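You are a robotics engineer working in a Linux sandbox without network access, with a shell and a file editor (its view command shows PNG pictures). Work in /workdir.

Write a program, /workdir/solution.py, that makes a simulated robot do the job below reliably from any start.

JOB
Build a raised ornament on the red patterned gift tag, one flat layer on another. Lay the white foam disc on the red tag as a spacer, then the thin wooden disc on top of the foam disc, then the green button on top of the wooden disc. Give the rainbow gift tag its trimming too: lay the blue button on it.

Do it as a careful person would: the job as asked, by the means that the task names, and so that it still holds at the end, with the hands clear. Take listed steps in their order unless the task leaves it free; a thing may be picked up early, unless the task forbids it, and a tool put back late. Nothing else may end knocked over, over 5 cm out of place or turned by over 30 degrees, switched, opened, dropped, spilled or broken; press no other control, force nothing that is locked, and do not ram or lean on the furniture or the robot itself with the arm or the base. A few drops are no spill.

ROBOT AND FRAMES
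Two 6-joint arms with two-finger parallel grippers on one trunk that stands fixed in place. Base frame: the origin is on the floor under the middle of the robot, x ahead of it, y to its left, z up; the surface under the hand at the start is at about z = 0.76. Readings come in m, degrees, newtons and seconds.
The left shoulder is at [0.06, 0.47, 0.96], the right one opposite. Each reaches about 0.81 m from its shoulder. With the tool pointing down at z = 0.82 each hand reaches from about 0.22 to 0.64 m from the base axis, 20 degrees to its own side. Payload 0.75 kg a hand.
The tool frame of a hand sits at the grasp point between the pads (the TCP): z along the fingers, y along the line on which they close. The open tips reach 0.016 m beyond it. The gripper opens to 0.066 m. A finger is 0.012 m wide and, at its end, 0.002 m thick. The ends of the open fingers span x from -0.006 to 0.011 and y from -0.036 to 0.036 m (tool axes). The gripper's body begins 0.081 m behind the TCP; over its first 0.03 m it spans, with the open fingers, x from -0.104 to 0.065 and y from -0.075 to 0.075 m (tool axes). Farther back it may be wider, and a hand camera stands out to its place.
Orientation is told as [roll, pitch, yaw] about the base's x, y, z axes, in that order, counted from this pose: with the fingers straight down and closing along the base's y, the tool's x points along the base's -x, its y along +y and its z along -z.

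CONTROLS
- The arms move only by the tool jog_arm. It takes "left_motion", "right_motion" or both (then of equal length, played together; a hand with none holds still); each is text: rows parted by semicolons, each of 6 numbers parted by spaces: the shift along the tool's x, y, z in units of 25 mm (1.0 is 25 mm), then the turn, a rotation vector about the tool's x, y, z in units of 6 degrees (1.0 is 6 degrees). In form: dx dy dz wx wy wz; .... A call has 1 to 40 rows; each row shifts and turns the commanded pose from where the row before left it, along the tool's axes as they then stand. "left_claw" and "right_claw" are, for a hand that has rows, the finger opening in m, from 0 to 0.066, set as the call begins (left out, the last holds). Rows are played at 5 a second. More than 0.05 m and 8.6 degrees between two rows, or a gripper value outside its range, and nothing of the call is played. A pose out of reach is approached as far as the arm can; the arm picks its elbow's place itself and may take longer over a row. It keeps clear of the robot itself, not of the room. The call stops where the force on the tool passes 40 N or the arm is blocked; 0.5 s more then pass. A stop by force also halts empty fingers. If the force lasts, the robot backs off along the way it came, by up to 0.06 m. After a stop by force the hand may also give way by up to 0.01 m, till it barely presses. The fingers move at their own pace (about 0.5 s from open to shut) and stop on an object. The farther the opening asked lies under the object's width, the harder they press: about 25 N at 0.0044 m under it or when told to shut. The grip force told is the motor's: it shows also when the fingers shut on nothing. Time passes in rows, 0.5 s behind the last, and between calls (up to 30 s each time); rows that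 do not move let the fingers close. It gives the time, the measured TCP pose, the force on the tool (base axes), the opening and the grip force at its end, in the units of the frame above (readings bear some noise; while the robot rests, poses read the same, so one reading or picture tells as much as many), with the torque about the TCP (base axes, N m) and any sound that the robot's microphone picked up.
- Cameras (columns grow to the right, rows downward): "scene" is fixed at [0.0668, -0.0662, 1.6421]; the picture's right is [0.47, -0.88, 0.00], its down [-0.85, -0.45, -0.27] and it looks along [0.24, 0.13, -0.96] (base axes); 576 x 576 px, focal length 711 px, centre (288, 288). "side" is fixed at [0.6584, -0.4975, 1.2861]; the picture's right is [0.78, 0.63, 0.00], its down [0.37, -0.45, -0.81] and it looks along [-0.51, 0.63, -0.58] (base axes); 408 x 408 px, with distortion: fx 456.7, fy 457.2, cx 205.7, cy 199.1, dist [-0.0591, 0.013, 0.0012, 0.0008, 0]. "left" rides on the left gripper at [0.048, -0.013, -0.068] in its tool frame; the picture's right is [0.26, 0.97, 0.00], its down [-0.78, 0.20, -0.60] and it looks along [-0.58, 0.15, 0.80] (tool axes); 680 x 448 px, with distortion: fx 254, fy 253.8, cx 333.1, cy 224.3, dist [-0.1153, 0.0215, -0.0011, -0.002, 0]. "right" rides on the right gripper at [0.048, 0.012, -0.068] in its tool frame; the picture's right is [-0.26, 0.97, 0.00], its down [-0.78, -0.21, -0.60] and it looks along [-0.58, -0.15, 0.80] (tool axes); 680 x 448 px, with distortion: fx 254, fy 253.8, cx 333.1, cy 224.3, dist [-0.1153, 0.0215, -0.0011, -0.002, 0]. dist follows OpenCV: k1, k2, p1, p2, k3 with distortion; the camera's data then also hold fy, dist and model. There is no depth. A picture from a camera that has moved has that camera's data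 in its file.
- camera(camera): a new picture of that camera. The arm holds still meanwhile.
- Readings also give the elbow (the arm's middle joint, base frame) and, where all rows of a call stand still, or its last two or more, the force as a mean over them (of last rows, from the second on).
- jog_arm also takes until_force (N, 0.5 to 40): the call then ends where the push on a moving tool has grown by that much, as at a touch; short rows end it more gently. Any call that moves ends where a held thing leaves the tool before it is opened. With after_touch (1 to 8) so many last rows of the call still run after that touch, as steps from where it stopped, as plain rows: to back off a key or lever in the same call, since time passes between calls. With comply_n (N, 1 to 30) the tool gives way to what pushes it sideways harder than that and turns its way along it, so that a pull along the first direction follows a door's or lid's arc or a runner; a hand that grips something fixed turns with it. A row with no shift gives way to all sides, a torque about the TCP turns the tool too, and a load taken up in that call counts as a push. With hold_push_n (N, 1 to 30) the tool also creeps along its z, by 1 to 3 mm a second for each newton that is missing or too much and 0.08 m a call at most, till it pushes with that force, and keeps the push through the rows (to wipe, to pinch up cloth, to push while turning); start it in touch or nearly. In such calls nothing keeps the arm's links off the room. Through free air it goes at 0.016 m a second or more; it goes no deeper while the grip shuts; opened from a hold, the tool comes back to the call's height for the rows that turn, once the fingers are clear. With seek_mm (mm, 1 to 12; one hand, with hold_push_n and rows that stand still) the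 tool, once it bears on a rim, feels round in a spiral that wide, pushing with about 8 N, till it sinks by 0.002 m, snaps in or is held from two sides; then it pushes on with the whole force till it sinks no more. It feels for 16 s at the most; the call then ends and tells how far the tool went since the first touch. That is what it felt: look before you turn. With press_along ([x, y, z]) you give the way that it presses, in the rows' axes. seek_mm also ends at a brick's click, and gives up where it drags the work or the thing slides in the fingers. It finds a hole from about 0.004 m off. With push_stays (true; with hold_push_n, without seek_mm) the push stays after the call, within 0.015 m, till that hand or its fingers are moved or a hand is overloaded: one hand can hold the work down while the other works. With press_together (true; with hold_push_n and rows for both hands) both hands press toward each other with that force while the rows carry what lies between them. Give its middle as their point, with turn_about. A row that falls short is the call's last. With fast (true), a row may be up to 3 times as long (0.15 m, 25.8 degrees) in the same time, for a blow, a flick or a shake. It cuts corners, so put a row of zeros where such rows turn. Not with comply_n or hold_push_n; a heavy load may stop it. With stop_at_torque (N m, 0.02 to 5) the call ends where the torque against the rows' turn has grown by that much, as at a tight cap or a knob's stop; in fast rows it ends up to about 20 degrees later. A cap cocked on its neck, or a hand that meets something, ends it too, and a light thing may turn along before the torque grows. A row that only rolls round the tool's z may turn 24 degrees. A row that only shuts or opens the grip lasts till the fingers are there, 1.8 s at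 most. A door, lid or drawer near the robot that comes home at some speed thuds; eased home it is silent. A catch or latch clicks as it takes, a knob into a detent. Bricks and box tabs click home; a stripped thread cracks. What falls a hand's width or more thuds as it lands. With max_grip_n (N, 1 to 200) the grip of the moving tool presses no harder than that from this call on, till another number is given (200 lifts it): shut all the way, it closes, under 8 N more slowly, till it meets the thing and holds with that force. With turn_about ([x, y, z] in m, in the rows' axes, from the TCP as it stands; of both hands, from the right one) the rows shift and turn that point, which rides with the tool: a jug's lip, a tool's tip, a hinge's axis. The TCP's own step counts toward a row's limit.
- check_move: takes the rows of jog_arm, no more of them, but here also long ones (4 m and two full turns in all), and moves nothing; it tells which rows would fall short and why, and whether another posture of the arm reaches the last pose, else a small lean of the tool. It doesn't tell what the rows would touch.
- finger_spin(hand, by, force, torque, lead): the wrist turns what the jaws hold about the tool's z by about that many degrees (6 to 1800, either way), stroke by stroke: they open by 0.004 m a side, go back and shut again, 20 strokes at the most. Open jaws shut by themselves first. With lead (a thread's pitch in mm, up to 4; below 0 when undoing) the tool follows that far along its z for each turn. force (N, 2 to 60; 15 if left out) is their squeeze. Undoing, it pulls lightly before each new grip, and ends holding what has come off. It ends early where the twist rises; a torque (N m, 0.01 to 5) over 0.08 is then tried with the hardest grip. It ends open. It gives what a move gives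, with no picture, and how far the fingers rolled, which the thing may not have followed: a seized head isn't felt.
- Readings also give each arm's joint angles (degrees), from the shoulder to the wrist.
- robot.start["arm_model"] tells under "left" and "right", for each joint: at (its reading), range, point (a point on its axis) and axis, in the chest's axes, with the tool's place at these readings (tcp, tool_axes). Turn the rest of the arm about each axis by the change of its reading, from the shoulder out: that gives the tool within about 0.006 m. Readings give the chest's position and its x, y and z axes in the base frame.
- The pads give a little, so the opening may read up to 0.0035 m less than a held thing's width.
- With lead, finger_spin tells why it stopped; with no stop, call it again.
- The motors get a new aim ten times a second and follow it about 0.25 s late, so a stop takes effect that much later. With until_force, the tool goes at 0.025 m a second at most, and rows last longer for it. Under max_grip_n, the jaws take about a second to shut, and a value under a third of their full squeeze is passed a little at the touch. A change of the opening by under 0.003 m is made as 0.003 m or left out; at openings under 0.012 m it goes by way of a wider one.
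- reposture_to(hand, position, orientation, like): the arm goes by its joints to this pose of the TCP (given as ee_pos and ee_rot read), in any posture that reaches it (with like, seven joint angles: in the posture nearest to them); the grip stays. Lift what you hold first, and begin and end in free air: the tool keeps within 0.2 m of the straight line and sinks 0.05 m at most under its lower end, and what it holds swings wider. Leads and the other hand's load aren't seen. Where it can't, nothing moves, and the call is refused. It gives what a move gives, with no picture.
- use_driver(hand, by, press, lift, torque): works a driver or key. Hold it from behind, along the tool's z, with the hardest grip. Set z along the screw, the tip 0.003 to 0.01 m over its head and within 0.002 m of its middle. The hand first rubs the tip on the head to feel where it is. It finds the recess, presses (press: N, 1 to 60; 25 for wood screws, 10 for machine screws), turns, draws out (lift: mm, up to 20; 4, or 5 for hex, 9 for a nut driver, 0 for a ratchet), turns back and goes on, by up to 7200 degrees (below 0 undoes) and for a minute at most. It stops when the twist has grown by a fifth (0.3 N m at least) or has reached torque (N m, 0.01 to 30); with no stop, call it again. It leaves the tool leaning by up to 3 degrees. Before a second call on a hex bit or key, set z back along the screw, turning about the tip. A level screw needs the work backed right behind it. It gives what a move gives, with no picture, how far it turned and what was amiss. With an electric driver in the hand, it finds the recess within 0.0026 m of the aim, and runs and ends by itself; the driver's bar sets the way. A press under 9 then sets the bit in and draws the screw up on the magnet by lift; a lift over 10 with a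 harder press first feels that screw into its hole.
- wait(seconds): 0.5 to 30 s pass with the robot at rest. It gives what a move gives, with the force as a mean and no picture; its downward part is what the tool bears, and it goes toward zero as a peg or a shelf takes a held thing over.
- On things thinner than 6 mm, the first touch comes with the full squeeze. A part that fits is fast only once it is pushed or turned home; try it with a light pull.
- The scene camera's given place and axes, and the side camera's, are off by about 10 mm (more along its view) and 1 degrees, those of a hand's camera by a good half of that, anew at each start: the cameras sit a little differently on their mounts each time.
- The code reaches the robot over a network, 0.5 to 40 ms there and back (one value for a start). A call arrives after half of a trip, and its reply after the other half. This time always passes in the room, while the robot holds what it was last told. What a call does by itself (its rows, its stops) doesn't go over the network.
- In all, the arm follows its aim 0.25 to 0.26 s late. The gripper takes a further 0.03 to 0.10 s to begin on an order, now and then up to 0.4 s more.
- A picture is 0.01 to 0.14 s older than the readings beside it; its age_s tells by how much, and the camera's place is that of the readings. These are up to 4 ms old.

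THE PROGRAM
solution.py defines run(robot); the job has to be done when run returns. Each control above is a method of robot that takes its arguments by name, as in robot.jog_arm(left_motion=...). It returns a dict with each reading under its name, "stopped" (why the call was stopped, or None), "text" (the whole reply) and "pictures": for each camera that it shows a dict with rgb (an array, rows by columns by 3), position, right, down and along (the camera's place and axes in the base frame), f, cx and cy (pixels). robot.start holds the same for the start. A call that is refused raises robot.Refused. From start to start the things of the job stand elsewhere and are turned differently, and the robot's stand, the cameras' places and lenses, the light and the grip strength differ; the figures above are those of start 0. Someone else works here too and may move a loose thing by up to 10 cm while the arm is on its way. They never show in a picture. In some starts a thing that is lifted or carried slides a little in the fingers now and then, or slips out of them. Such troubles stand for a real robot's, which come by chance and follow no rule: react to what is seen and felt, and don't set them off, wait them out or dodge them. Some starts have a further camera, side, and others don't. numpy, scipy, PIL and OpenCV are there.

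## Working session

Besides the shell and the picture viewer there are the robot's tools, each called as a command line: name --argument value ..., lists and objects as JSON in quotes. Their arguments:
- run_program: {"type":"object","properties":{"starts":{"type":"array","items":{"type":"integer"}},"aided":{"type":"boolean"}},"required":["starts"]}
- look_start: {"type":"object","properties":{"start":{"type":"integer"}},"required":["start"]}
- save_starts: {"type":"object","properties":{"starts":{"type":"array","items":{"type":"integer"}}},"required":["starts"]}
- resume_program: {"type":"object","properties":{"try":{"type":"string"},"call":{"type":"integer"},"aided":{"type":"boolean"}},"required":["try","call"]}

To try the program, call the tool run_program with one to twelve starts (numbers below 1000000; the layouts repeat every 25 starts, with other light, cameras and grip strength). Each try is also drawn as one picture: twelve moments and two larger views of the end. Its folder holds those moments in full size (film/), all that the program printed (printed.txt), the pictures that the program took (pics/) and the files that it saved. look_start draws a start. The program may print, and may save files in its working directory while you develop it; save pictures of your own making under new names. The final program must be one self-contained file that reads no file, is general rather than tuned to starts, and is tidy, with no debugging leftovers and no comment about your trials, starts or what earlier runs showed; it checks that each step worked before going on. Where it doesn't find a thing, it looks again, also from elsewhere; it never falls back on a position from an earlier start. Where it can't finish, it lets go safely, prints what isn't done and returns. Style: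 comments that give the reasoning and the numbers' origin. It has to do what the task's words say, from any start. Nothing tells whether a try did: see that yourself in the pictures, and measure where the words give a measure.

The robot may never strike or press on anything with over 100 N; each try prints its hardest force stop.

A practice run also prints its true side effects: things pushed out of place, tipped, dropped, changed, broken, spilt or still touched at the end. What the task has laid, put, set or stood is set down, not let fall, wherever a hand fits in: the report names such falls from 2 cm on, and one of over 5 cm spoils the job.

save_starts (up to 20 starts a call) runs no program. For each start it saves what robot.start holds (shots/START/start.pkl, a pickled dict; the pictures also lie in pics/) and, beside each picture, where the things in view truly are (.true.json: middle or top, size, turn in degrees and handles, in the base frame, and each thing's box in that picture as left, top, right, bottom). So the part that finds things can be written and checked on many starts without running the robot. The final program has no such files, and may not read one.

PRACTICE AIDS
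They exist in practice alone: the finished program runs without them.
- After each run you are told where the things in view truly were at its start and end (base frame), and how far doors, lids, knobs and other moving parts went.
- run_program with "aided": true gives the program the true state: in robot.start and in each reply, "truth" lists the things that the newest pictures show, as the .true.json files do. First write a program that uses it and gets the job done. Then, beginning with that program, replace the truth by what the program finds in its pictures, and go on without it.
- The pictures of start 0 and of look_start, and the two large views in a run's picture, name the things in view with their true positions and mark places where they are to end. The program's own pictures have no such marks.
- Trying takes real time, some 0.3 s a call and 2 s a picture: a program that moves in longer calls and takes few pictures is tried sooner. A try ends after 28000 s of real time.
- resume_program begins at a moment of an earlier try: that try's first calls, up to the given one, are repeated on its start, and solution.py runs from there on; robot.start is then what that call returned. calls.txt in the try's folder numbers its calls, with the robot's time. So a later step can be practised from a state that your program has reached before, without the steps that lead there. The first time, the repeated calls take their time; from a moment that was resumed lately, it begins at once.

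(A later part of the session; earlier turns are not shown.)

run_program --starts '[14,15,16,17,18,20,21,22,23,24]' --aided true

```text
start 14: the program ran to its end; ended at 412 s after 265 calls; force stops 0; side effects: none; picture: runs/015_start14/film.png
truly, at the start (base frame, m): spare dauber foam middle [0.428, -0.082, 0.763], turned -25.0 degrees; red gift tag middle [0.376, -0.007, 0.76], turned 102.0 degrees; wooden disc middle [0.47, -0.004, 0.762], turned -62.0 degrees; green button middle [0.408, -0.166, 0.761], turned -103.0 degrees; blue button middle [0.477, 0.08, 0.761], turned -161.0 degrees; rainbow gift tag middle [0.404, 0.162, 0.761], turned -107.0 degrees; gem picker pen middle [0.611, -0.31, 0.765], turned 83.0 degrees; tweezer leg middle [0.621, -0.363, 0.764], turned to -0.0 degrees (shut 0.0, open 5.0); glue cap middle [0.715, -0.29, 0.77], turned -90.0 degrees; craft mat middle [0.715, -0.05, 0.761], turned -90.0 degrees; craft glue bottle middle [0.774, -0.08, 0.774], turned -90.0 degrees; gold glitter word middle [0.77, -0.2, 0.763], turned -90.0 degrees
truly, at the end (base frame, m): spare dauber foam middle [0.375, -0.003, 0.764], turned -10.0 degrees; red gift tag middle [0.372, -0.003, 0.76], turned 103.0 degrees; wooden disc middle [0.375, -0.002, 0.769], turned -52.0 degrees; green button middle [0.374, -0.003, 0.773], turned -124.0 degrees; blue button middle [0.4, 0.166, 0.764], turned -157.0 degrees; rainbow gift tag middle [0.404, 0.162, 0.761], turned -107.0 degrees; green blank tag middle [0.605, 0.412, 0.76], turned -96.0 degrees; steel tweezers middle [0.612, -0.368, 0.764], turned 177.0 degrees; tweezer leg middle [0.621, -0.363, 0.764], turned to -0.0 degrees (shut 0.0, open 5.0); gem picker pen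 middle [0.611, -0.31, 0.765], turned 83.0 degrees; gold gem box lid middle [0.723, -0.425, 0.776], turned to -0.0 degrees (shut 0.0, open 150.0); gold gem box middle [0.725, -0.425, 0.768], turned -104.0 degrees; glue cap middle [0.715, -0.29, 0.77], turned -90.0 degrees
truly, parts that move: tweezer leg turns from 0 (shut) to 5 (open) degrees: -0 at the start, -0 to -0 on the way, -0 at the end; gold gem box lid turns from 0 (shut) to 150 (open) degrees: -0 at the start, -0 to -0 on the way, -0 at the end
139.4 A move failed: injected slip.
238.0 A move failed: injected slip.
344.6 A move failed: injected slip.
cpu 49 s

start 15: the program ran to its end; ended at 324 s after 222 calls; force stops 0; side effects: none; picture: runs/015_start15/film.png
truly, at the start (base frame, m): spare dauber foam middle [0.339, -0.08, 0.763], turned 95.0 degrees; red gift tag middle [0.38, -0.02, 0.76], turned -90.0 degrees; wooden disc middle [0.465, 0.054, 0.762], turned 41.0 degrees; green button middle [0.368, -0.121, 0.761], turned 116.0 degrees; blue button middle [0.391, 0.155, 0.761], turned 33.0 degrees; rainbow gift tag middle [0.364, 0.083, 0.761], turned -11.0 degrees; gem picker pen middle [0.561, -0.26, 0.765], turned 83.0 degrees; tweezer leg middle [0.571, -0.313, 0.764], turned to -0.0 degrees (shut 0.0, open 5.0); steel tweezers middle [0.562, -0.318, 0.764], turned 177.0 degrees; glue cap middle [0.665, -0.24, 0.77], turned -90.0 degrees; craft mat middle [0.665, 0.0, 0.761], turned -90.0 degrees
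truly, at the end (base frame, m): spare dauber foam middle [0.381, -0.019, 0.764], turned 92.0 degrees; red gift tag middle [0.38, -0.02, 0.76], turned -90.0 degrees; wooden disc middle [0.38, -0.02, 0.769], turned 26.0 degrees; green button middle [0.381, -0.018, 0.773], turned 128.0 degrees; blue button middle [0.364, 0.085, 0.764], turned 24.0 degrees; rainbow gift tag middle [0.364, 0.082, 0.761], turned -11.0 degrees; steel tweezers middle [0.562, -0.318, 0.764], turned 177.0 degrees; tweezer leg middle [0.571, -0.313, 0.764], turned to -0.0 degrees (shut 0.0, open 5.0); gem picker pen middle [0.561, -0.26, 0.765], turned 83.0 degrees; gold gem box lid middle [0.673, -0.375, 0.776], turned to -0.0 degrees (shut 0.0, open 150.0); gold gem box middle [0.675, -0.375, 0.768], turned -104.0 degrees; embossing folder lid middle [0.589, -0.704, 0.798], turned to -0.0 degrees (shut 0.0, open 115.0); press bed middle [0.59, -0.705, 0.791], slid to 0.0 (shut 0.0, open 0.21); glue cap middle [0.665, -0.24, 0.77], turned -90.0 degrees; silver gem box lid middle [0.743, -0.378, 0.776], turned to -0.0 degrees (shut 0.0, open 150.0); white blank tag middle [0.705, 0.268, 0.76], turned -87.0 degrees
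truly, parts that move: tweezer leg turns from 0 (shut) to 5 (open) degrees: -0 at the start, -0 to -0 on the way, -0 at the end; gold gem box lid turns from 0 (shut) to 150 (open) degrees: -0 at the start, -0 to -0 on the way, -0 at the end; embossing folder lid turns from 0 (shut) to 115 (open) degrees: -0 at the start, -0 to -0 on the way, -0 at the end; press bed slides from 0 (shut) to 210 (open) mm: 0 at the start, 0 to 0 on the way, 0 at the end; silver gem box lid turns from 0 (shut) to 150 (open) degrees: -0 at the start, -0 to -0 on the way, -0 at the end
cpu 46 s

start 16: the program ran to its end; ended at 321 s after 201 calls; force stops 0; side effects: none; picture: runs/015_start16/film.png
truly, at the start (base frame, m): spare dauber foam middle [0.393, -0.097, 0.763], turned 109.0 degrees; red gift tag middle [0.25, 0.02, 0.76], turned -88.0 degrees; wooden disc middle [0.46, 0.055, 0.762], turned 48.0 degrees; green button middle [0.331, -0.094, 0.761], turned -41.0 degrees; blue button middle [0.423, 0.209, 0.761], turned 165.0 degrees; rainbow gift tag middle [0.358, 0.123, 0.761], turned -10.0 degrees; gem picker pen middle [0.562, -0.259, 0.765], turned 83.0 degrees; tweezer leg middle [0.571, -0.313, 0.764], turned to -0.0 degrees (shut 0.0, open 5.0); steel tweezers middle [0.562, -0.317, 0.764], turned 177.0 degrees; glue cap middle [0.665, -0.24, 0.77], turned -90.0 degrees; craft mat middle [0.665, 0.0, 0.761], turned -90.0 degrees; gold glitter word middle [0.72, -0.15, 0.763], turned -90.0 degrees; craft glue bottle middle [0.724, -0.03, 0.774], turned -90.0 degrees; green blank tag middle [0.555, 0.462, 0.76], turned -96.0 degrees; gold gem box lid middle [0.673, -0.375, 0.776], turned to -0.0 degrees (shut 0.0, open 150.0); gold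 gem box middle [0.675, -0.375, 0.768], turned -104.0 degrees
truly, at the end (base frame, m): spare dauber foam middle [0.25, 0.017, 0.764], turned 136.0 degrees; red gift tag middle [0.25, 0.02, 0.76], turned -88.0 degrees; wooden disc middle [0.25, 0.017, 0.769], turned 27.0 degrees; green button middle [0.253, 0.017, 0.773], turned -25.0 degrees; blue button middle [0.359, 0.124, 0.764], turned 151.0 degrees; rainbow gift tag middle [0.358, 0.123, 0.761], turned -10.0 degrees; steel tweezers middle [0.562, -0.317, 0.764], turned 177.0 degrees; tweezer leg middle [0.571, -0.313, 0.764], turned to -0.0 degrees (shut 0.0, open 5.0); gem picker pen middle [0.562, -0.259, 0.765], turned 83.0 degrees; gold gem box lid middle [0.673, -0.375, 0.776], turned to -0.0 degrees (shut 0.0, open 150.0); gold gem box middle [0.675, -0.375, 0.768], turned -104.0 degrees; embossing folder lid middle [0.589, -0.704, 0.798], turned to -0.0 degrees (shut 0.0, open 115.0); press bed middle [0.59, -0.705, 0.791], slid to 0.0 (shut 0.0, open 0.21); cream blank tag middle [0.7, 0.342, 0.76], turned -94.0 degrees; glue cap middle [0.665, -0.24, 0.77], turned -90.0 degrees; white blank tag middle [0.705, 0.268, 0.76], turned -87.0 degrees
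truly, parts that move: tweezer leg turns from 0 (shut) to 5 (open) degrees: -0 at the start, -0 to -0 on the way, -0 at the end; gold gem box lid turns from 0 (shut) to 150 (open) degrees: -0 at the start, -0 to -0 on the way, -0 at the end; heat tool switch slides from 0 (shut) to 10 (open) mm: -0 at the start, -0 to -0 on the way, -0 at the end; embossing folder lid turns from 0 (shut) to 115 (open) degrees: -0 at the start, -0 to -0 on the way, -0 at the end; press bed slides from 0 (shut) to 210 (open) mm: 0 at the start, 0 to 0 on the way, 0 at the end; silver gem box lid turns from 0 (shut) to 150 (open) degrees: -0 at the start, -0 to -0 on the way, -0 at the end; hole punch lever turns from 0 (shut) to 21 (open) degrees: -0 at the start, -0 to -0 on the way, -0 at the end
60.7 A move failed: the white foam disc isn't where it was seen.
136.4 A move failed: the wooden disc isn't where it was seen.
267.6 A move failed: the blue button isn't where it was seen.
cpu 49 s

start 17: the program ran to its end; ended at 435 s after 280 calls; force stops 0; side effects: none; picture: runs/015_start17/film.png
truly, at the start (base frame, m): spare dauber foam middle [0.443, -0.056, 0.763], turned -60.0 degrees; red gift tag middle [0.333, -0.112, 0.76], turned -158.0 degrees; wooden disc middle [0.433, -0.17, 0.762], turned -2.0 degrees; green button middle [0.381, -0.207, 0.761], turned -118.0 degrees; blue button middle [0.443, 0.098, 0.761], turned 122.0 degrees; rainbow gift tag middle [0.328, 0.072, 0.761], turned 98.0 degrees; gem picker pen middle [0.611, -0.36, 0.765], turned 83.0 degrees; tweezer leg middle [0.621, -0.413, 0.764], turned to -0.0 degrees (shut 0.0, open 5.0); craft mat middle [0.715, -0.1, 0.761], turned -90.0 degrees; glue cap middle [0.715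, -0.34, 0.77], turned -90.0 degrees; craft glue bottle middle [0.774, -0.13, 0.774], turned -90.0 degrees; green blank tag middle [0.605, 0.362, 0.76], turned -96.0 degrees
truly, at the end (base frame, m): spare dauber foam middle [0.321, -0.102, 0.764], turned -40.0 degrees; red gift tag middle [0.337, -0.114, 0.76], turned -158.0 degrees; wooden disc middle [0.321, -0.103, 0.769], turned -4.0 degrees; green button middle [0.32, -0.104, 0.773], turned -105.0 degrees; blue button middle [0.328, 0.073, 0.764], turned 110.0 degrees; rainbow gift tag middle [0.328, 0.072, 0.761], turned 98.0 degrees; steel tweezers middle [0.612, -0.418, 0.764], turned 177.0 degrees; gem picker pen middle [0.611, -0.36, 0.765], turned 83.0 degrees; tweezer leg middle [0.621, -0.413, 0.764], turned to -0.0 degrees (shut 0.0, open 5.0); gold gem box lid middle [0.723, -0.475, 0.776], turned to -0.0 degrees (shut 0.0, open 150.0); glue cap middle [0.715, -0.34, 0.77], turned -90.0 degrees; gold gem box middle [0.725, -0.475, 0.768], turned -104.0 degrees
truly, parts that move: tweezer leg turns from 0 (shut) to 5 (open) degrees: -0 at the start, -0 to -0 on the way, -0 at the end; heat tool switch slides from 0 (shut) to 10 (open) mm: -0 at the start, -0 to -0 on the way, -0 at the end; gold gem box lid turns from 0 (shut) to 150 (open) degrees: -0 at the start, -0 to -0 on the way, -0 at the end
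  167 #97 p23 STOPPED stopped in row 4 (right hand): the held thing left the tool; the commanded pose is now the measured one
167.1 A move failed: stopped in row 4 (right hand): the held thing left the tool; the commanded pose is now the measured one.
194.3 A move failed: the wooden disc isn't in the fingers.
225.1 A move failed: the wooden disc isn't in the fingers.
cpu 62 s

start 18: the program ran to its end; ended at 348 s after 230 calls; force stops 0; side effects: none; picture: runs/015_start18/film.png
truly, at the start (base frame, m): spare dauber foam middle [0.464, -0.089, 0.763], turned -5.0 degrees; red gift tag middle [0.335, -0.14, 0.76], turned -56.0 degrees; wooden disc middle [0.371, -0.036, 0.762], turned -72.0 degrees; green button middle [0.404, -0.046, 0.761], turned -93.0 degrees; blue button middle [0.404, 0.031, 0.761], turned -27.0 degrees; rainbow gift tag middle [0.363, 0.135, 0.761], turned -6.0 degrees; gem picker pen middle [0.561, -0.31, 0.765], turned 83.0 degrees; tweezer leg middle [0.571, -0.363, 0.764], turned to -0.0 degrees (shut 0.0, open 5.0); steel tweezers middle [0.562, -0.368, 0.764], turned 177.0 degrees; glue cap middle [0.665, -0.29, 0.77], turned -90.0 degrees; craft mat middle [0.665, -0.05, 0.761], turned -90.0 degrees; gold glitter word middle [0.72, -0.2, 0.763], turned -90.0 degrees; craft glue bottle middle [0.724, -0.08, 0.774], turned -90.0 degrees
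truly, at the end (base frame, m): spare dauber foam middle [0.334, -0.142, 0.764], turned -2.0 degrees; red gift tag middle [0.335, -0.14, 0.76], turned -56.0 degrees; wooden disc middle [0.336, -0.141, 0.769], turned -76.0 degrees; green button middle [0.336, -0.142, 0.773], turned -94.0 degrees; blue button middle [0.362, 0.135, 0.764], turned -25.0 degrees; rainbow gift tag middle [0.363, 0.135, 0.761], turned -6.0 degrees; green blank tag middle [0.555, 0.412, 0.76], turned -96.0 degrees; blue blank tag middle [0.56, 0.488, 0.76], turned -85.0 degrees; steel tweezers middle [0.562, -0.368, 0.764], turned 177.0 degrees; tweezer leg middle [0.571, -0.363, 0.764], turned to -0.0 degrees (shut 0.0, open 5.0); gem picker pen middle [0.561, -0.31, 0.765], turned 83.0 degrees; gold gem box lid middle [0.673, -0.425, 0.776], turned to -0.0 degrees (shut 0.0, open 150.0); embossing heat tool middle [0.559, 0.687, 0.787], turned -82.0 degrees; gold gem box middle [0.675, -0.425, 0.768], turned -104.0 degrees; pink ink pad lid middle [0.685, 0.46, 0.774], turned -86.0 degrees; pink ink pad middle [0.685, 0.46, 0.767], turned -86.0 degrees
truly, parts that move: tweezer leg turns from 0 (shut) to 5 (open) degrees: -0 at the start, -0 to -0 on the way, -0 at the end; gold gem box lid turns from 0 (shut) to 150 (open) degrees: -0 at the start, -0 to -0 on the way, -0 at the end; silver gem box lid turns from 0 (shut) to 150 (open) degrees: -0 at the start, -0 to -0 on the way, -0 at the end; embossing folder lid turns from 0 (shut) to 115 (open) degrees: -0 at the start, -0 to -0 on the way, -0 at the end
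cpu 50 s

start 20: the program ran to its end; ended at 479 s after 327 calls; force stops 0; side effects: none; picture: runs/015_start20/film.png
truly, at the start (base frame, m): spare dauber foam middle [0.463, 0.048, 0.763], turned -166.0 degrees; red gift tag middle [0.337, -0.095, 0.76], turned -148.0 degrees; wooden disc middle [0.465, 0.158, 0.762], turned 21.0 degrees; green button middle [0.435, -0.108, 0.761], turned -97.0 degrees; blue button middle [0.389, 0.166, 0.761], turned -32.0 degrees; rainbow gift tag middle [0.295, 0.124, 0.761], turned 36.0 degrees; gem picker pen middle [0.561, -0.26, 0.765], turned 83.0 degrees; green blank tag middle [0.555, 0.462, 0.76], turned -96.0 degrees; tweezer leg middle [0.571, -0.313, 0.764], turned to -0.0 degrees (shut 0.0, open 5.0); steel tweezers middle [0.562, -0.318, 0.764], turned 177.0 degrees; cream blank tag middle [0.7, 0.342, 0.76], turned -94.0 degrees; white blank tag middle [0.705, 0.268, 0.76], turned -87.0 degrees; glue cap middle [0.665, -0.24, 0.77], turned -90.0 degrees; blue blank tag middle [0.56, 0.538, 0.76], turned -85.0 degrees; craft mat middle [0.665, 0.0, 0.761], turned -90.0 degrees; brown blank tag middle [0.708, 0.418, 0.76], turned -88.0 degrees
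truly, at the end (base frame, m): spare dauber foam middle [0.345, -0.102, 0.764], turned -177.0 degrees; red gift tag middle [0.338, -0.095, 0.76], turned -148.0 degrees; wooden disc middle [0.345, -0.103, 0.769], turned 92.0 degrees; green button middle [0.345, -0.104, 0.773], turned -78.0 degrees; blue button middle [0.296, 0.124, 0.764], turned -44.0 degrees; rainbow gift tag middle [0.295, 0.124, 0.761], turned 36.0 degrees; green blank tag middle [0.555, 0.462, 0.76], turned -96.0 degrees; blue blank tag middle [0.56, 0.538, 0.76], turned -85.0 degrees; steel tweezers middle [0.562, -0.318, 0.764], turned 177.0 degrees; tweezer leg middle [0.571, -0.313, 0.764], turned to -0.0 degrees (shut 0.0, open 5.0); gem picker pen middle [0.561, -0.26, 0.765], turned 83.0 degrees; gold gem box lid middle [0.673, -0.375, 0.776], turned to -0.0 degrees (shut 0.0, open 150.0); gold gem box middle [0.675, -0.375, 0.768], turned -104.0 degrees; embossing folder lid middle [0.589, -0.704, 0.798], turned to -0.0 degrees (shut 0.0, open 115.0); press bed middle [0.59, -0.705, 0.791], slid to 0.0 (shut 0.0, open 0.21); cream blank tag middle [0.7, 0.342, 0.76], turned -94.0 degrees
truly, parts that move: tweezer leg turns from 0 (shut) to 5 (open) degrees: -0 at the start, -0 to -0 on the way, -0 at the end; gold gem box lid turns from 0 (shut) to 150 (open) degrees: -0 at the start, -0 to -0 on the way, -0 at the end; embossing folder lid turns from 0 (shut) to 115 (open) degrees: -0 at the start, -0 to -0 on the way, -0 at the end; press bed slides from 0 (shut) to 210 (open) mm: 0 at the start, 0 to 0 on the way, 0 at the end; silver gem box lid turns from 0 (shut) to 150 (open) degrees: -0 at the start, -0 to -0 on the way, -0 at the end
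277.4 A move failed: the green button isn't in the fingers.
cpu 56 s

start 21: the program ran to its end; ended at 315 s after 210 calls; force stops 0; side effects: none; picture: runs/015_start21/film.png
truly, at the start (base frame, m): spare dauber foam middle [0.426, -0.068, 0.763], turned 80.0 degrees; red gift tag middle [0.298, 0.036, 0.76], turned -133.0 degrees; wooden disc middle [0.429, 0.101, 0.762], turned -80.0 degrees; green button middle [0.463, -0.134, 0.761], turned -106.0 degrees; blue button middle [0.393, 0.243, 0.761], turned 96.0 degrees; rainbow gift tag middle [0.394, 0.178, 0.761], turned 78.0 degrees; gem picker pen middle [0.561, -0.21, 0.765], turned 83.0 degrees; tweezer leg middle [0.571, -0.263, 0.764], turned to -0.0 degrees (shut 0.0, open 5.0); steel tweezers middle [0.562, -0.268, 0.764], turned 177.0 degrees; glue cap middle [0.665, -0.19, 0.77], turned -90.0 degrees; craft mat middle [0.665, 0.05, 0.761], turned -90.0 degrees; gold glitter word middle [0.72, -0.1, 0.763], turned -90.0 degrees; gold gem box lid middle [0.673, -0.325, 0.776], turned to -0.0 degrees (shut 0.0, open 150.0); craft glue bottle middle [0.724, 0.02, 0.774], turned -90.0 degrees; gold gem box middle [0.675, -0.325, 0.768], turned -104.0 degrees; triangular gem tray middle [0.735, -0.243, 0.764], turned -78.0 degrees
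truly, at the end (base frame, m): spare dauber foam middle [0.286, 0.032, 0.764], turned 100.0 degrees; red gift tag middle [0.295, 0.037, 0.76], turned -133.0 degrees; wooden disc middle [0.284, 0.032, 0.769], turned -53.0 degrees; green button middle [0.284, 0.032, 0.773], turned -79.0 degrees; blue button middle [0.393, 0.178, 0.764], turned 91.0 degrees; rainbow gift tag middle [0.394, 0.178, 0.761], turned 78.0 degrees; steel tweezers middle [0.562, -0.268, 0.764], turned 177.0 degrees; tweezer leg middle [0.571, -0.263, 0.764], turned to -0.0 degrees (shut 0.0, open 5.0); gem picker pen middle [0.561, -0.21, 0.765], turned 83.0 degrees; embossing folder lid middle [0.589, -0.654, 0.798], turned to -0.0 degrees (shut 0.0, open 115.0); press bed middle [0.59, -0.655, 0.791], slid to 0.0 (shut 0.0, open 0.21); gold gem box lid middle [0.673, -0.325, 0.776], turned to -0.0 degrees (shut 0.0, open 150.0); gold gem box middle [0.675, -0.325, 0.768], turned -104.0 degrees; cream blank tag middle [0.7, 0.392, 0.76], turned -94.0 degrees; brown blank tag middle [0.708, 0.468, 0.76], turned -88.0 degrees; white blank tag middle [0.705, 0.318, 0.76], turned -87.0 degrees
truly, parts that move: tweezer leg turns from 0 (shut) to 5 (open) degrees: -0 at the start, -0 to -0 on the way, -0 at the end; gold gem box lid turns from 0 (shut) to 150 (open) degrees: -0 at the start, -0 to -0 on the way, -0 at the end; embossing folder lid turns from 0 (shut) to 115 (open) degrees: -0 at the start, -0 to -0 on the way, -0 at the end; press bed slides from 0 (shut) to 210 (open) mm: 0 at the start, 0 to 0 on the way, 0 at the end
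139.6 A move failed: injected slip.
cpu 42 s

start 22: the program ran to its end; ended at 331 s after 214 calls; force stops 0; side effects: none; picture: runs/015_start22/film.png
truly, at the start (base frame, m): spare dauber foam middle [0.447, -0.126, 0.763], turned -134.0 degrees; red gift tag middle [0.416, -0.043, 0.76], turned -103.0 degrees; wooden disc middle [0.503, 0.049, 0.762], turned -79.0 degrees; green button middle [0.5, -0.073, 0.761], turned -103.0 degrees; blue button middle [0.497, 0.195, 0.761], turned 171.0 degrees; rainbow gift tag middle [0.312, 0.126, 0.761], turned 75.0 degrees; craft mat middle [0.715, 0.0, 0.761], turned -90.0 degrees; green blank tag middle [0.605, 0.462, 0.76], turned -96.0 degrees; white blank tag middle [0.755, 0.268, 0.76], turned -87.0 degrees; clear mounting tape middle [0.776, 0.199, 0.765], turned -90.0 degrees; vellum backing middle [0.77, 0.11, 0.762], turned -90.0 degrees
truly, at the end (base frame, m): spare dauber foam middle [0.412, -0.04, 0.764], turned -124.0 degrees; red gift tag middle [0.416, -0.038, 0.76], turned -103.0 degrees; wooden disc middle [0.414, -0.041, 0.769], turned -90.0 degrees; green button middle [0.417, -0.04, 0.773], turned -85.0 degrees; blue button middle [0.311, 0.127, 0.764], turned 132.0 degrees; rainbow gift tag middle [0.312, 0.126, 0.761], turned 75.0 degrees; steel tweezers middle [0.612, -0.318, 0.764], turned 177.0 degrees; tweezer leg middle [0.621, -0.313, 0.764], turned to -0.0 degrees (shut 0.0, open 5.0); gem picker pen middle [0.611, -0.26, 0.765], turned 83.0 degrees; gold gem box lid middle [0.723, -0.375, 0.776], turned to -0.0 degrees (shut 0.0, open 150.0); gold gem box middle [0.725, -0.375, 0.768], turned -104.0 degrees; embossing folder lid middle [0.639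, -0.704, 0.798], turned to -0.0 degrees (shut 0.0, open 115.0); press bed middle [0.64, -0.705, 0.791], slid to 0.0 (shut 0.0, open 0.21); glue cap middle [0.715, -0.24, 0.77], turned -90.0 degrees
truly, parts that move: tweezer leg turns from 0 (shut) to 5 (open) degrees: -0 at the start, -0 to -0 on the way, -0 at the end; gold gem box lid turns from 0 (shut) to 150 (open) degrees: -0 at the start, -0 to -0 on the way, -0 at the end; embossing folder lid turns from 0 (shut) to 115 (open) degrees: -0 at the start, -0 to -0 on the way, -0 at the end; press bed slides from 0 (shut) to 210 (open) mm: 0 at the start, 0 to 0 on the way, 0 at the end
190.4 A move failed: injected slip.
cpu 43 s

start 23: the program ran to its end; ended at 457 s after 312 calls; force stops 0; side effects: none; picture: runs/015_start23/film.png
truly, at the start (base frame, m): spare dauber foam middle [0.501, -0.118, 0.763], turned 6.0 degrees; red gift tag middle [0.369, -0.123, 0.76], turned -73.0 degrees; wooden disc middle [0.417, -0.033, 0.762], turned -138.0 degrees; green button middle [0.482, -0.214, 0.761], turned -97.0 degrees; blue button middle [0.396, 0.116, 0.761], turned -81.0 degrees; rainbow gift tag middle [0.45, 0.235, 0.761], turned -30.0 degrees; gem picker pen middle [0.611, -0.26, 0.765], turned 83.0 degrees; tweezer leg middle [0.621, -0.313, 0.764], turned to -0.0 degrees (shut 0.0, open 5.0); steel tweezers middle [0.612, -0.318, 0.764], turned 177.0 degrees
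truly, at the end (base frame, m): spare dauber foam middle [0.366, -0.124, 0.764], turned 26.0 degrees; red gift tag middle [0.367, -0.12, 0.76], turned -72.0 degrees; wooden disc middle [0.367, -0.122, 0.769], turned 58.0 degrees; green button middle [0.366, -0.123, 0.773], turned -81.0 degrees; blue button middle [0.45, 0.234, 0.764], turned -14.0 degrees; rainbow gift tag middle [0.447, 0.233, 0.761], turned -30.0 degrees; green blank tag middle [0.605, 0.462, 0.76], turned -96.0 degrees; blue blank tag middle [0.61, 0.538, 0.76], turned -85.0 degrees; steel tweezers middle [0.612, -0.318, 0.764], turned 177.0 degrees; tweezer leg middle [0.621, -0.313, 0.764], turned to -0.0 degrees (shut 0.0, open 5.0); gem picker pen middle [0.611, -0.26, 0.765], turned 83.0 degrees; gold gem box lid middle [0.723, -0.375, 0.776], turned to -0.0 degrees (shut 0.0, open 150.0); gold gem box middle [0.725, -0.375, 0.768], turned -104.0 degrees; embossing folder lid middle [0.639, -0.704, 0.798], turned to -0.0 degrees (shut 0.0, open 115.0); pink ink pad lid middle [0.735, 0.51, 0.774], turned -86.0 degrees; press bed middle [0.64, -0.705, 0.791], slid to 0.0 (shut 0.0, open 0.21)
truly, parts that move: tweezer leg turns from 0 (shut) to 5 (open) degrees: -0 at the start, -0 to -0 on the way, -0 at the end; gold gem box lid turns from 0 (shut) to 150 (open) degrees: -0 at the start, -0 to -0 on the way, -0 at the end; embossing folder lid turns from 0 (shut) to 115 (open) degrees: -0 at the start, -0 to -0 on the way, -0 at the end; press bed slides from 0 (shut) to 210 (open) mm: 0 at the start, 0 to 0 on the way, 0 at the end
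87.2 A move failed: injected slip.
178.8 A move failed: injected slip.
  214 #129 p22 STOPPED stopped in row 7 (right hand): the held thing left the tool; the commanded pose is now the measured one
214.3 A move failed: stopped in row 7 (right hand): the held thing left the tool; the commanded pose is now the measured one.
363.9 A move failed: injected slip.
  402 #270 p44 STOPPED stopped in row 15 (left hand): the held thing left the tool; the commanded pose is now the measured one
402.2 A move failed: stopped in row 15 (left hand): the held thing left the tool; the commanded pose is now the measured one.
cpu 59 s

start 24: the program ran to its end; ended at 381 s after 256 calls; force stops 0; side effects: none; picture: runs/015_start24/film.png
truly, at the start (base frame, m): spare dauber foam middle [0.451, -0.097, 0.763], turned -131.0 degrees; red gift tag middle [0.314, -0.071, 0.76], turned 89.0 degrees; wooden disc middle [0.423, -0.037, 0.762], turned 14.0 degrees; green button middle [0.39, -0.071, 0.761], turned 7.0 degrees; blue button middle [0.459, 0.192, 0.761], turned -101.0 degrees; rainbow gift tag middle [0.346, 0.198, 0.761], turned -121.0 degrees; gem picker pen middle [0.562, -0.209, 0.765], turned 83.0 degrees; tweezer leg middle [0.571, -0.263, 0.764], turned to -0.0 degrees (shut 0.0, open 5.0); steel tweezers middle [0.562, -0.267, 0.764], turned 177.0 degrees; glue cap middle [0.665, -0.19, 0.77], turned -90.0 degrees; gold gem box lid middle [0.673, -0.325, 0.776], turned to -0.0 degrees (shut 0.0, open 150.0); gold glitter word middle [0.72, -0.1, 0.763], turned -90.0 degrees; gold gem box middle [0.675, -0.325, 0.768], turned -104.0 degrees; craft mat middle [0.665, 0.05, 0.761], turned -90.0 degrees; triangular gem tray middle [0.735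, -0.243, 0.764], turned -78.0 degrees; craft glue bottle middle [0.724, 0.02, 0.774], turned -90.0 degrees
truly, at the end (base frame, m): spare dauber foam middle [0.311, -0.078, 0.764], turned -117.0 degrees; red gift tag middle [0.31, -0.075, 0.76], turned 89.0 degrees; wooden disc middle [0.309, -0.079, 0.769], turned -27.0 degrees; green button middle [0.309, -0.081, 0.773], turned 137.0 degrees; blue button middle [0.347, 0.202, 0.764], turned -110.0 degrees; rainbow gift tag middle [0.346, 0.198, 0.761], turned -121.0 degrees; green blank tag middle [0.555, 0.512, 0.76], turned -96.0 degrees; blue blank tag middle [0.56, 0.588, 0.76], turned -85.0 degrees; steel tweezers middle [0.562, -0.267, 0.764], turned 177.0 degrees; tweezer leg middle [0.571, -0.263, 0.764], turned to -0.0 degrees (shut 0.0, open 5.0); embossing folder lid middle [0.589, -0.654, 0.798], turned to -0.0 degrees (shut 0.0, open 115.0); gem picker pen middle [0.562, -0.209, 0.765], turned 83.0 degrees; press bed middle [0.59, -0.655, 0.791], slid to 0.0 (shut 0.0, open 0.21); gold gem box lid middle [0.673, -0.325, 0.776], turned to -0.0 degrees (shut 0.0, open 150.0); gold gem box middle [0.675, -0.325, 0.768], turned -104.0 degrees; cream blank tag middle [0.7, 0.392, 0.76], turned -94.0 degrees
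truly, parts that move: tweezer leg turns from 0 (shut) to 5 (open) degrees: -0 at the start, -0 to -0 on the way, -0 at the end; gold gem box lid turns from 0 (shut) to 150 (open) degrees: -0 at the start, -0 to -0 on the way, -0 at the end; embossing folder lid turns from 0 (shut) to 115 (open) degrees: -0 at the start, -0 to -0 on the way, -0 at the end; press bed slides from 0 (shut) to 210 (open) mm: 0 at the start, 0 to 0 on the way, 0 at the end
131.9 A move failed: injected slip.
222.2 A move failed: injected slip.
  270 #174 p32 STOPPED stopped in row 5 (right hand): the held thing left the tool; the commanded pose is now the measured one
270.4 A move failed: stopped in row 5 (right hand): the held thing left the tool; the commanded pose is now the measured one.
cpu 51 s
```

```bash
cd /workdir; grep -v "locate\|look " runs/015_start17/log.txt | cut -c1-150 | sed -n '/FAULT notfound wooden/,/LAID wooden/p' | grep -v "sight \(blue\|green\)"
```

```text
  110 #61 p15 FAULT notfound wooden disc
  131 #69 p19 sight wooden disc [ 0.434 -0.173  0.76 ] 0.78
  131 #69 p19 plan wooden disc right 0.0 [ 0.     38.4537 52.5278] white foam disc
  138 #72 p20 close wooden disc 0.74
  138 #72 p20 measure wooden disc [ 0.4332 -0.1732  0.76  ] [ 0.2 -0.3  0. ] 0.53
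  142 #75 p21 measure wooden disc [ 0.4332 -0.1732  0.76  ] [0. 0. 0.] 0.51
  146 #80 p21 felt True 0.75 [ 0.7 -1.   0.8 -0.1  0.3 -0.4] bias 1.2
  147 #81 p21 grip 0.0239 [ 1.1 -0.9  0.4 -0.1  0.3 -0.4] [ 3.7  0.  18. ]
  156 #87 p22    TRUE wood (0.332, -0.111, 0.782) 1 12.0
  156 #87 p22 measure wooden disc [ 0.3347 -0.1127  0.7781] [1.2 1.  0. ] 0.73
  156 #87 p22 held [ 2.2 -0.4 17.9]
  156 #87 p22 measure white foam disc [ 0.3329 -0.114   0.7604] [0. 0. 0.] 0.89
  164 #94 p22 lowered False [-1.9 -3.   0.2 -1.   0.5  0.2]
  164 #95 p23    TRUE wood (0.329, -0.115, 0.77) 1 9.0
  164 #95 p23 measure wooden disc [ 0.3298 -0.1182  0.7678] [-1. -1.  0.] 0.76
  164 #95 p23 held [ 3.6 -0.2 18. ]
  164 #95 p23 off [-3.1 -4.2  0.4]
  167 #97 p23 STOPPED stopped in row 4 (right hand): the held thing left the tool; the commanded pose is now the measured one
  167 #97 p23 PRINT A move failed: stopped in row 4 (right hand): the held thing left the tool; the commanded pose is now the measured one.
  176 #102 p24    TRUE wood (0.341, -0.115, 0.769) 0 3.0
  176 #102 p24 sight wooden disc None 0.0
  176 #102 p24 sight wooden disc [ 0.344 -0.119  0.76 ] 0.9
  176 #102 p24 sight white foam disc None 0.0
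  176 #102 p24 sight white foam disc [ 0.3336 -0.1141  0.7604] 0.52
  176 #102 p24 plan wooden disc right 0.0 [ 0.     51.1746 52.5278] white foam disc
  184 #105 p25 close wooden disc 0.98
  184 #105 p25 measure wooden disc [ 0.3423 -0.1178  0.7674] [-1.2 -0.3  0. ] 0.78
  190 #109 p26 measure wooden disc [ 0.3423 -0.1178  0.7674] [0. 0. 0.] 0.79
  193 #112 p26 felt False 2.56 [ 1.2 -2.   2.6 -0.4  0.4  0.1] bias 1.58
  194 #113 p26 grip 0.0009 [ 2.4 -2.1  3.  -0.3  0.2  0.3] [ 3.3  0.  20.6]
  194 #113 p26 PRINT A move failed: the wooden disc isn't in the fingers.
  203 #118 p27 sight wooden disc [ 0.3433 -0.1168  0.7674] 0.91
  203 #118 p27 sight white foam disc None 0.0
  203 #118 p27 sight white foam disc [ 0.3331 -0.1138  0.7604] 0.54
  203 #118 p27 plan wooden disc right 0.0 [ 0.     51.2783 52.5278] white foam disc
  212 #121 p28 close wooden disc 0.97
  212 #121 p28 measure wooden disc [ 0.3423 -0.1178  0.7674] [-1.  0.  0.] 0.78
  217 #125 p29 measure wooden disc [ 0.3423 -0.1181  0.7674] [ 0.  -0.3  0. ] 0.79
  221 #128 p30 measure wooden disc [ 0.3423 -0.1178  0.7674] [0.  0.3 0. ] 0.79
  223 #131 p30 felt False 1.75 [-0.1 -1.6  1.8 -0.4  0.2 -0. ] bias 1.58
  225 #132 p30 grip 0.0 [ 0.7 -1.6  2.9 -0.4  0.   0. ] [ 2.6  0.  20.4]
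  225 #132 p30 PRINT A move failed: the wooden disc isn't in the fingers.
  234 #137 p31    TRUE foam (0.318, -0.101, 0.764) 0 -40.0
  234 #137 p31    TRUE red (0.334, -0.113, 0.76) 0 -158.0
  234 #137 p31    TRUE wood (0.355, -0.129, 0.762) 0 -9.0
  234 #137 p31 sight wooden disc None 0.0
  234 #137 p31 sight wooden disc [ 0.356 -0.131  0.76 ] 1.0
  234 #137 p31 sight white foam disc None 0.0
  234 #137 p31 sight white foam disc [ 0.3545 -0.1309  0.76  ] 0.14
  234 #137 p31 sight white foam disc [ 0.32  -0.103  0.76 ] 0.98
  234 #137 p31 plan wooden disc right 0.0 [ 0.     48.8834 54.6906] white foam disc
  242 #140 p32 close wooden disc 1.0
  242 #140 p32 measure wooden disc [ 0.356  -0.1317  0.7604] [0.  0.3 0. ] 0.85
  248 #144 p33 measure wooden disc [ 0.356  -0.1317  0.7604] [0. 0. 0.] 0.86
  253 #150 p33 felt True -1.86 [ 0.4 -0.5 -1.9 -0.3 -0.2 -0.4] bias 1.58
  254 #151 p33 grip 0.0239 [-0.6  1.3 -1.6 -0.1 -0.3 -0.4] [ 4.4 -0.  16.5]
  263 #158 p34    TRUE foam (0.321, -0.102, 0.764) 0 -40.0
  263 #158 p34    TRUE red (0.337, -0.114, 0.76) 0 -158.0
  263 #158 p34    TRUE wood (0.319, -0.101, 0.784) 1 -4.0
  263 #158 p34 measure wooden disc [ 0.3187 -0.1015  0.7796] [1.2 1.5 0. ] 0.76
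  263 #158 p34 held [ 2.4 -0.2 16.5]
  263 #158 p34 measure white foam disc [ 0.3197 -0.1029  0.7604] [-0.2  0.   0. ] 0.89
  269 #164 p34 lowered False [-0.3 -0.7  0.1 -0.5 -0.2  0.1]
  269 #165 p35    TRUE wood (0.321, -0.103, 0.772) 1 -4.0
  269 #165 p35 measure wooden disc [ 0.3196 -0.1039  0.7673] [-0.2  0.   0. ] 0.76
  269 #165 p35 held [ 2.6  0.  16.5]
  269 #165 p35 off [-0.2 -0.9 -0.1]
  272 #168 p36    TRUE wood (0.321, -0.103, 0.769) 0 -4.0
  272 #168 p36 measure wooden disc [ 0.3196 -0.1041  0.7674] [ 0.  -0.3  0. ] 0.74
  272 #168 p36 measure white foam disc [ 0.3197 -0.1029  0.7604] [0. 0. 0.] 0.87
  272 #168 p36 LAID wooden disc [-0.2 -1.2  7. ]
```

```bash
cd /workdir; grep -v "locate\|look \|sight" runs/015_start23/log.txt | cut -c1-130 | sed -n '/FAULT drop wooden/,/LAID wooden/p;/FAULT drop blue/,/LAID blue/p' | grep -v "held \[\|off \["
```

```text
  173 #102 p19 FAULT drop wooden disc
  179 #106 p19 PRINT A move failed: injected slip.
  188 #111 p20    TRUE wood (0.395, -0.076, 0.762) 2 -141.0
  188 #111 p20 plan wooden disc right 0.0 [ 0.     49.3907 48.0509] white foam disc
  197 #114 p21 close wooden disc 0.96
  197 #114 p21 measure wooden disc [ 0.397  -0.0765  0.7604] [0.  0.5 0. ] 0.71
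  199 #116 p22 measure wooden disc [ 0.3965 -0.0775  0.7604] [-0.5 -1.   0. ] 0.68
  205 #123 p22 felt True -1.55 [ 0.1  0.3 -1.6 -0.1 -0.8  0.2] bias 0.57
  206 #124 p22 grip 0.0238 [ 2.   0.3 -1.3  0.2 -1.   0.1] [ 5.9  0.  15.7]
  214 #129 p22 STOPPED stopped in row 7 (right hand): the held thing left the tool; the commanded pose is now the measured one
  214 #129 p22 PRINT A move failed: stopped in row 7 (right hand): the held thing left the tool; the commanded pose is now the mea
  224 #134 p23    TRUE foam (0.367, -0.123, 0.764) 0 26.0
  224 #134 p23    TRUE red (0.367, -0.12, 0.76) 0 -72.0
  224 #134 p23    TRUE wood (0.392, -0.095, 0.762) 180 58.0
  224 #134 p23 plan wooden disc right 0.0 [ 0.     48.314  48.2984] white foam disc
  233 #137 p24 close wooden disc 1.0
  233 #137 p24 measure wooden disc [ 0.3935 -0.095   0.7604] [-0.5  0.   0. ] 0.89
  237 #140 p25 measure wooden disc [ 0.3928 -0.0955  0.7604] [-0.7 -0.5  0. ] 0.89
  241 #146 p25 felt True -1.13 [ 0.6  0.6 -1.1  0.4 -1.2  0. ] bias 0.55
  242 #147 p25 grip 0.0238 [ 0.7  0.6 -1.1  0.4 -1.2 -0.1] [ 5.3  0.  15.5]
  247 #151 p26    TRUE wood (0.368, -0.123, 0.78) 178 58.0
  247 #151 p26 measure wooden disc [ 0.3688 -0.1237  0.7793] [-0.2 -0.3  0. ] 0.77
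  247 #151 p26 measure white foam disc [ 0.3683 -0.1237  0.7604] [-0.7 -0.5  0. ] 0.9
  254 #158 p26 lowered False [-0.2 -2.   0.4 -0.7  0.7 -0. ]
  254 #159 p27    TRUE foam (0.366, -0.124, 0.763) 1 26.0
  254 #159 p27    TRUE wood (0.367, -0.125, 0.769) 179 58.0
  254 #159 p27 measure wooden disc [ 0.3673 -0.1254  0.7681] [-0.7  0.3  0. ] 0.75
  260 #166 p27 lowered False [ 0.8  0.2  0.6 -0.  -0.2  0.2]
  260 #167 p28    TRUE foam (0.366, -0.123, 0.763) 1 26.0
  260 #167 p28    TRUE wood (0.37, -0.122, 0.769) 179 58.0
  260 #167 p28 measure wooden disc [ 0.3703 -0.1227  0.7683] [0.5 0.  0. ] 0.76
  268 #173 p28 lowered False [-0.1  0.5  1.3 -0.1 -0.1  0.1]
  268 #174 p29    TRUE foam (0.366, -0.124, 0.764) 1 26.0
  268 #174 p29    TRUE wood (0.367, -0.122, 0.769) 179 58.0
  268 #174 p29 measure wooden disc [ 0.3677 -0.1228  0.7685] [0. 0. 0.] 0.77
  271 #177 p30    TRUE foam (0.366, -0.124, 0.764) 0 26.0
  271 #177 p30    TRUE wood (0.367, -0.122, 0.769) 180 58.0
  271 #177 p30 measure wooden disc [ 0.3689 -0.123   0.7674] [ 1.2 -0.3  0. ] 0.78
  271 #177 p30 measure white foam disc [ 0.3678 -0.1244  0.7604] [-0.5 -0.8  0. ] 0.88
  271 #177 p30 LAID wooden disc [1.1 1.4 7. ]
  357 #243 p41 FAULT drop blue button
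  364 #247 p41 PRINT A move failed: injected slip.
  372 #252 p42    TRUE blue (0.428, 0.185, 0.762) 3 -65.0
  372 #252 p42 plan blue button left 22.0 [  24.     -120.1009  -30.8518] rainbow gift tag
  384 #255 p43 close blue button 1.0
  384 #255 p43 measure blue button [0.4297 0.186  0.76  ] [-0.2 -1.   0. ] 0.85
  387 #258 p44 measure blue button [0.4295 0.1863 0.76  ] [-0.2  0.3  0. ] 0.84
  392 #264 p44 felt True 1.41 [-0.1 -0.7  1.4 -0.3  0.4  0.4] bias 0.54
  393 #265 p44 grip 0.0144 [ 0.6 -1.3  1.3 -0.4  0.2  0.5] [ 8.4 -0.  18. ]
  402 #270 p44 STOPPED stopped in row 15 (left hand): the held thing left the tool; the commanded pose is now the measured one
  402 #270 p44 PRINT A move failed: stopped in row 15 (left hand): the held thing left the tool; the commanded pose is now the mea
  410 #275 p45    TRUE blue (0.443, 0.217, 0.764) 0 -16.0
  410 #275 p45    TRUE rainbow (0.448, 0.236, 0.761) 0 -30.0
  410 #275 p45 plan blue button left 0.0 [  0.     -33.4069 -30.8518] rainbow gift tag
  418 #278 p46 close blue button 0.97
  418 #278 p46 measure blue button [0.4448 0.2176 0.763 ] [0.  0.3 0. ] 0.82
  423 #282 p47 measure blue button [0.4448 0.2173 0.763 ] [ 0.  -0.3  0. ] 0.83
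  427 #287 p47 felt True -0.38 [ 0.8  0.3 -0.4  0.1 -0.   0. ] bias 0.55
  428 #288 p47 grip 0.0146 [ 1.9  1.6 -0.4  0.1 -0.   0.1] [ 4.9 -0.  16.2]
  435 #294 p48    TRUE blue (0.452, 0.237, 0.777) 0 -14.0
  435 #294 p48    TRUE rainbow (0.446, 0.234, 0.761) 0 -30.0
  435 #294 p48 measure blue button [0.4543 0.2393 0.7751] [ 0.5 -0.5  0. ] 0.83
  443 #302 p49 lowered True [ 1.  -0.4 -0.4 -0.1  0.2  0.1]
  451 #309 p50    TRUE blue (0.45, 0.234, 0.764) 0 -14.0
  451 #309 p50    TRUE rainbow (0.447, 0.233, 0.761) 0 -30.0
  451 #309 p50 measure blue button [0.4523 0.2364 0.763 ] [0. 0. 0.] 0.84
  451 #309 p50 LAID blue button [4.3 0.4 3. ]
```

```bash
cd /workdir; for s in 20 24 21 22; do echo == $s; grep "FAULT\|plan\|felt\|grip\|PRINT\|LAID\|lowered" runs/015_start$s/log.txt | cut -c1-118 | sed -n '/FAULT/,/LAID green/p'; done; echo; for d in runs/01[345]_start*; do echo -n "$d: "; grep felt $d/log.txt | awk '$5=="True"{printf "%.1f ", $6+$NF}'; echo; done
```

```text
== 20
  147 #81 p19 FAULT offcentre wooden disc
  158 #91 p19 lowered False [ 1.5 -0.8  0.3 -0.1 -0.1  0.1]
  169 #99 p20 lowered False [-1.5  0.7 -1.9  0.3  0.4  0.7]
  184 #111 p21 lowered False [ 0.9 -1.7  1.6 -0.2  0.   0.1]
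  192 #119 p22 lowered False [-0.4  3.4 -2.6  0.6  0.2 -0. ]
  195 #122 p23 LAID wooden disc [ 3.  -0.4  7. ]
  204 #125 p24 plan green button right 0.0 [ 0.     44.617  52.6425] wooden disc
  225 #140 p27 felt True -0.09 [ 0.9  0.3 -0.1 -0.1 -0.1  0. ] bias 0.46
  226 #141 p27 grip 0.0144 [-0.   1.3  0.1  0.1  0.   0.1] [ 5.1 -0.  16.6]
  234 #147 p28 FAULT offcentre green button
  240 #152 p28 lowered False [-0.8 -2.2  1.2 -0.4  0.2  0.2]
  250 #160 p29 lowered False [-0.3 -1.2  0.2 -0.3  0.2  0.1]
  261 #168 p32 plan green button right 0.0 [ 0.     51.7765 52.6238] wooden disc
  276 #177 p34 felt False 1.05 [ 0.1 -0.2  1.  -0.   0.1  0.5] bias 0.43
  277 #178 p34 grip 0.0 [-0.2  0.3  1.3  0.1  0.3  0.4] [ 4.4 -0.  17.8]
  277 #178 p34 PRINT A move failed: the green button isn't in the fingers.
  289 #185 p35 plan wooden disc right 0.9 [  0.     -32.4081  52.9499] white foam disc
  309 #199 p38 felt True -0.96 [ 0.5 -0.5 -1.   0.3 -0.1 -0.3] bias 0.43
  310 #200 p38 grip 0.0238 [ 0.8  0.1 -0.9  0.4 -0.2 -0.1] [ 4.9 -0.  15.5]
  328 #212 p39 lowered False [-1.3 -1.8  1.  -0.8  0.3 -0.1]
  338 #220 p40 lowered False [-1.4 -0.3  0.6 -0.6  0.7 -0. ]
  346 #228 p41 lowered False [ 0.5 -0.9  1.4 -0.4 -0.   0.1]
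  349 #232 p43 LAID wooden disc [-0.  -1.5  7. ]
  356 #235 p44 plan green button right 0.0 [ 0.     47.0247 52.9159] wooden disc
  375 #248 p46 felt True -0.61 [-0.  -0.  -0.6  0.1  0.6  0.4] bias 0.4
  377 #249 p46 grip 0.0146 [-0.2  0.7 -0.6  0.1  0.5  0.3] [ 4.6 -0.  15.8]
  394 #262 p47 lowered False [-1.1 -1.1  0.7 -0.6  0.4 -0. ]
  403 #270 p48 lowered False [ 1.4 -1.5  1.7 -0.5  0.2  0. ]
  420 #284 p49 lowered False [ 0.7 -1.2  0.6 -0.3  0.1  0.1]
  423 #288 p51 LAID green button [ 0.2 -0.3  4. ]
== 24
  124 #68 p16 FAULT drop wooden disc
  132 #73 p16 PRINT A move failed: injected slip.
  141 #78 p17 plan wooden disc right 0.5 [ 0.     99.1598 57.424 ] white foam disc
  158 #89 p19 felt True 0.03 [-0.1 -0.2  0.   0.2  0.1 -0.4] bias 0.19
  160 #90 p19 grip 0.024 [ 0.5 -0.1 -0.2  0.1 -0.  -0.3] [ 4.2  0.  16. ]
  172 #101 p20 lowered False [-0.7 -1.5 -1.2 -0.7  0.2  0. ]
  180 #108 p21 lowered False [-0.7 -1.6  0.5 -0.4  0.2 -0.1]
  184 #113 p23 LAID wooden disc [-2.6 -1.7  7. ]
  191 #116 p24 plan green button right 0.5 [ 0.      5.407  57.4882] wooden disc
  209 #128 p26 felt True 0.18 [-0.1  0.9  0.2 -0.   0.4 -0.1] bias 0.22
  210 #129 p26 grip 0.0148 [ 0.1  1.3  0.1  0.   0.3 -0.1] [ 4.4 -0.  16.4]
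  215 #133 p26 FAULT drop green button
  222 #137 p26 PRINT A move failed: injected slip.
  231 #142 p27 plan green button right 0.0 [ 0.     56.4815 57.4882] wooden disc
  245 #150 p29 felt False 1.37 [ 0.4 -0.1  1.4 -0.4 -0.4 -0. ] bias 0.31
  246 #151 p29 grip 0.0144 [ 0.1 -0.9  1.5 -0.6 -0.3 -0. ] [ 3.5  0.  17.8]
  259 #163 p30 lowered False [-0.3 -1.4  0.5 -0.4  0.   0.1]
  265 #170 p31 lowered False [-1.7 -3.1  0.5 -1.   0.6 -0.1]
  270 #174 p32 PRINT A move failed: stopped in row 5 (right hand): the held thing left the tool; the commanded pose is
  280 #179 p33 plan green button right 1.6 [  4.     -20.3662  57.6373] wooden disc
  296 #190 p35 felt True -0.42 [-1.1  0.3 -0.4  0.1 -0.1  0. ] bias 0.31
  297 #191 p35 grip 0.0144 [-0.9  0.9 -0.   0.2 -0.1  0. ] [ 3.8 -0.  16.6]
  314 #203 p36 lowered False [-1.6 -1.7  0.3 -0.6  0.7 -0.1]
  321 #210 p37 lowered False [-0.7 -2.1 -0.  -0.5  0.3  0. ]
  324 #214 p39 LAID green button [-0.  -1.5  4. ]
== 21
  131 #76 p16 FAULT drop wooden disc
  140 #81 p16 PRINT A move failed: injected slip.
  149 #86 p17 plan wooden disc left 0.5 [   0.     -110.9573  -62.1714] white foam disc
  173 #102 p20 felt True -0.74 [-0.4  0.6 -0.7 -0.  -0.1 -0.2] bias 1.0
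  174 #103 p20 grip 0.0238 [ 0.2  0.3 -0.7 -0.  -0.1 -0.2] [ 3.6 -0.  16.1]
  188 #114 p21 lowered False [-0.3  2.1  1.3  0.6  0.2 -0.2]
  196 #122 p22 lowered False [-0.4  1.9  0.4  0.7  0.4 -0. ]
  204 #131 p23 lowered False [-0.2  1.7  0.7  0.5  0.2 -0.1]
  207 #135 p25 LAID wooden disc [-2.9 -0.1  7. ]
  214 #138 p26 plan green button right 0.0 [ 0.     39.8403 65.9965] wooden disc
  231 #150 p28 felt True -1.44 [ 0.5  0.3 -1.4  0.4  0.  -0.1] bias 0.78
  233 #151 p28 grip 0.0145 [ 0.5  0.7 -1.1  0.6  0.1 -0.1] [ 5.1 -0.  15.8]
  250 #162 p29 lowered False [ 0.3 -0.5  1.7 -0.5  0.2  0.2]
  254 #167 p31 LAID green button [0.7 0.2 4. ]
== 22
  183 #107 p23 FAULT drop green button
  190 #112 p23 PRINT A move failed: injected slip.
  200 #117 p24 plan green button right 0.4 [ 0.     10.0006 50.3756] wooden disc
  221 #131 p26 felt True -0.99 [-0.  -1.  -1.  -0.  -0.5  0.1] bias 0.46
  223 #132 p26 grip 0.0144 [ 0.7 -1.8 -0.8 -0.  -0.6  0.1] [ 4.8  0.  15.6]
  240 #146 p27 lowered False [-0.3 -1.3  0.4 -0.5  0.3 -0.1]
  251 #155 p28 lowered False [-0.  -2.6  1.7 -0.8  0.5 -0.4]
  258 #161 p29 lowered False [-2.1 -2.7  0.6 -1.1  0.8 -0.3]
  268 #170 p30 lowered False [ 0.2 -0.7  1.1 -0.2 -0.1 -0.1]
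  272 #174 p31 LAID green button [2.8 2.2 4. ]

runs/013_start13: 0.2 0.2 0.0 -0.1 
runs/013_start19: 0.3 0.5 0.9 0.1 
runs/013_start5: 1.4 1.6 2.0 1.7 
runs/013_start7: -0.7 0.5 0.1 1.0 
runs/013_start8: 1.6 2.0 1.1 1.5 
runs/013_start9: -0.6 -0.4 0.0 -3.0 
runs/014_start0: 0.2 -0.1 0.3 0.2 
runs/014_start1: 0.7 1.1 1.4 1.1 
runs/014_start10: 0.1 -0.0 -0.2 1.4 
runs/014_start11: 0.6 0.9 0.5 0.8 1.1 
runs/014_start12: 1.2 1.3 1.0 0.6 
runs/014_start2: 0.6 1.0 1.2 1.2 
runs/014_start3: 0.6 0.4 0.2 0.8 
runs/014_start4: 0.4 -1.3 0.4 0.3 
runs/014_start6: -0.3 -0.1 0.0 -0.2 
runs/015_start14: 0.6 0.5 0.2 0.2 -0.2 0.2 0.3 
runs/015_start15: -0.7 1.9 1.3 -0.9 0.0 
runs/015_start16: 0.2 0.7 0.0 0.1 
runs/015_start17: 1.2 1.9 -0.3 -0.5 0.5 
runs/015_start18: 0.3 -0.8 -0.1 0.6 1.2 -0.3 
runs/015_start20: 0.4 0.5 0.4 -0.5 -0.2 0.3 
runs/015_start21: 0.8 1.2 0.3 -0.7 0.4 
runs/015_start22: 1.2 0.4 0.5 -0.5 0.2 
runs/015_start23: 0.6 0.5 1.1 -1.0 -0.6 0.5 0.7 1.9 0.2 
runs/015_start24: -0.2 0.6 0.2 0.4 -0.1 -0.0 
```

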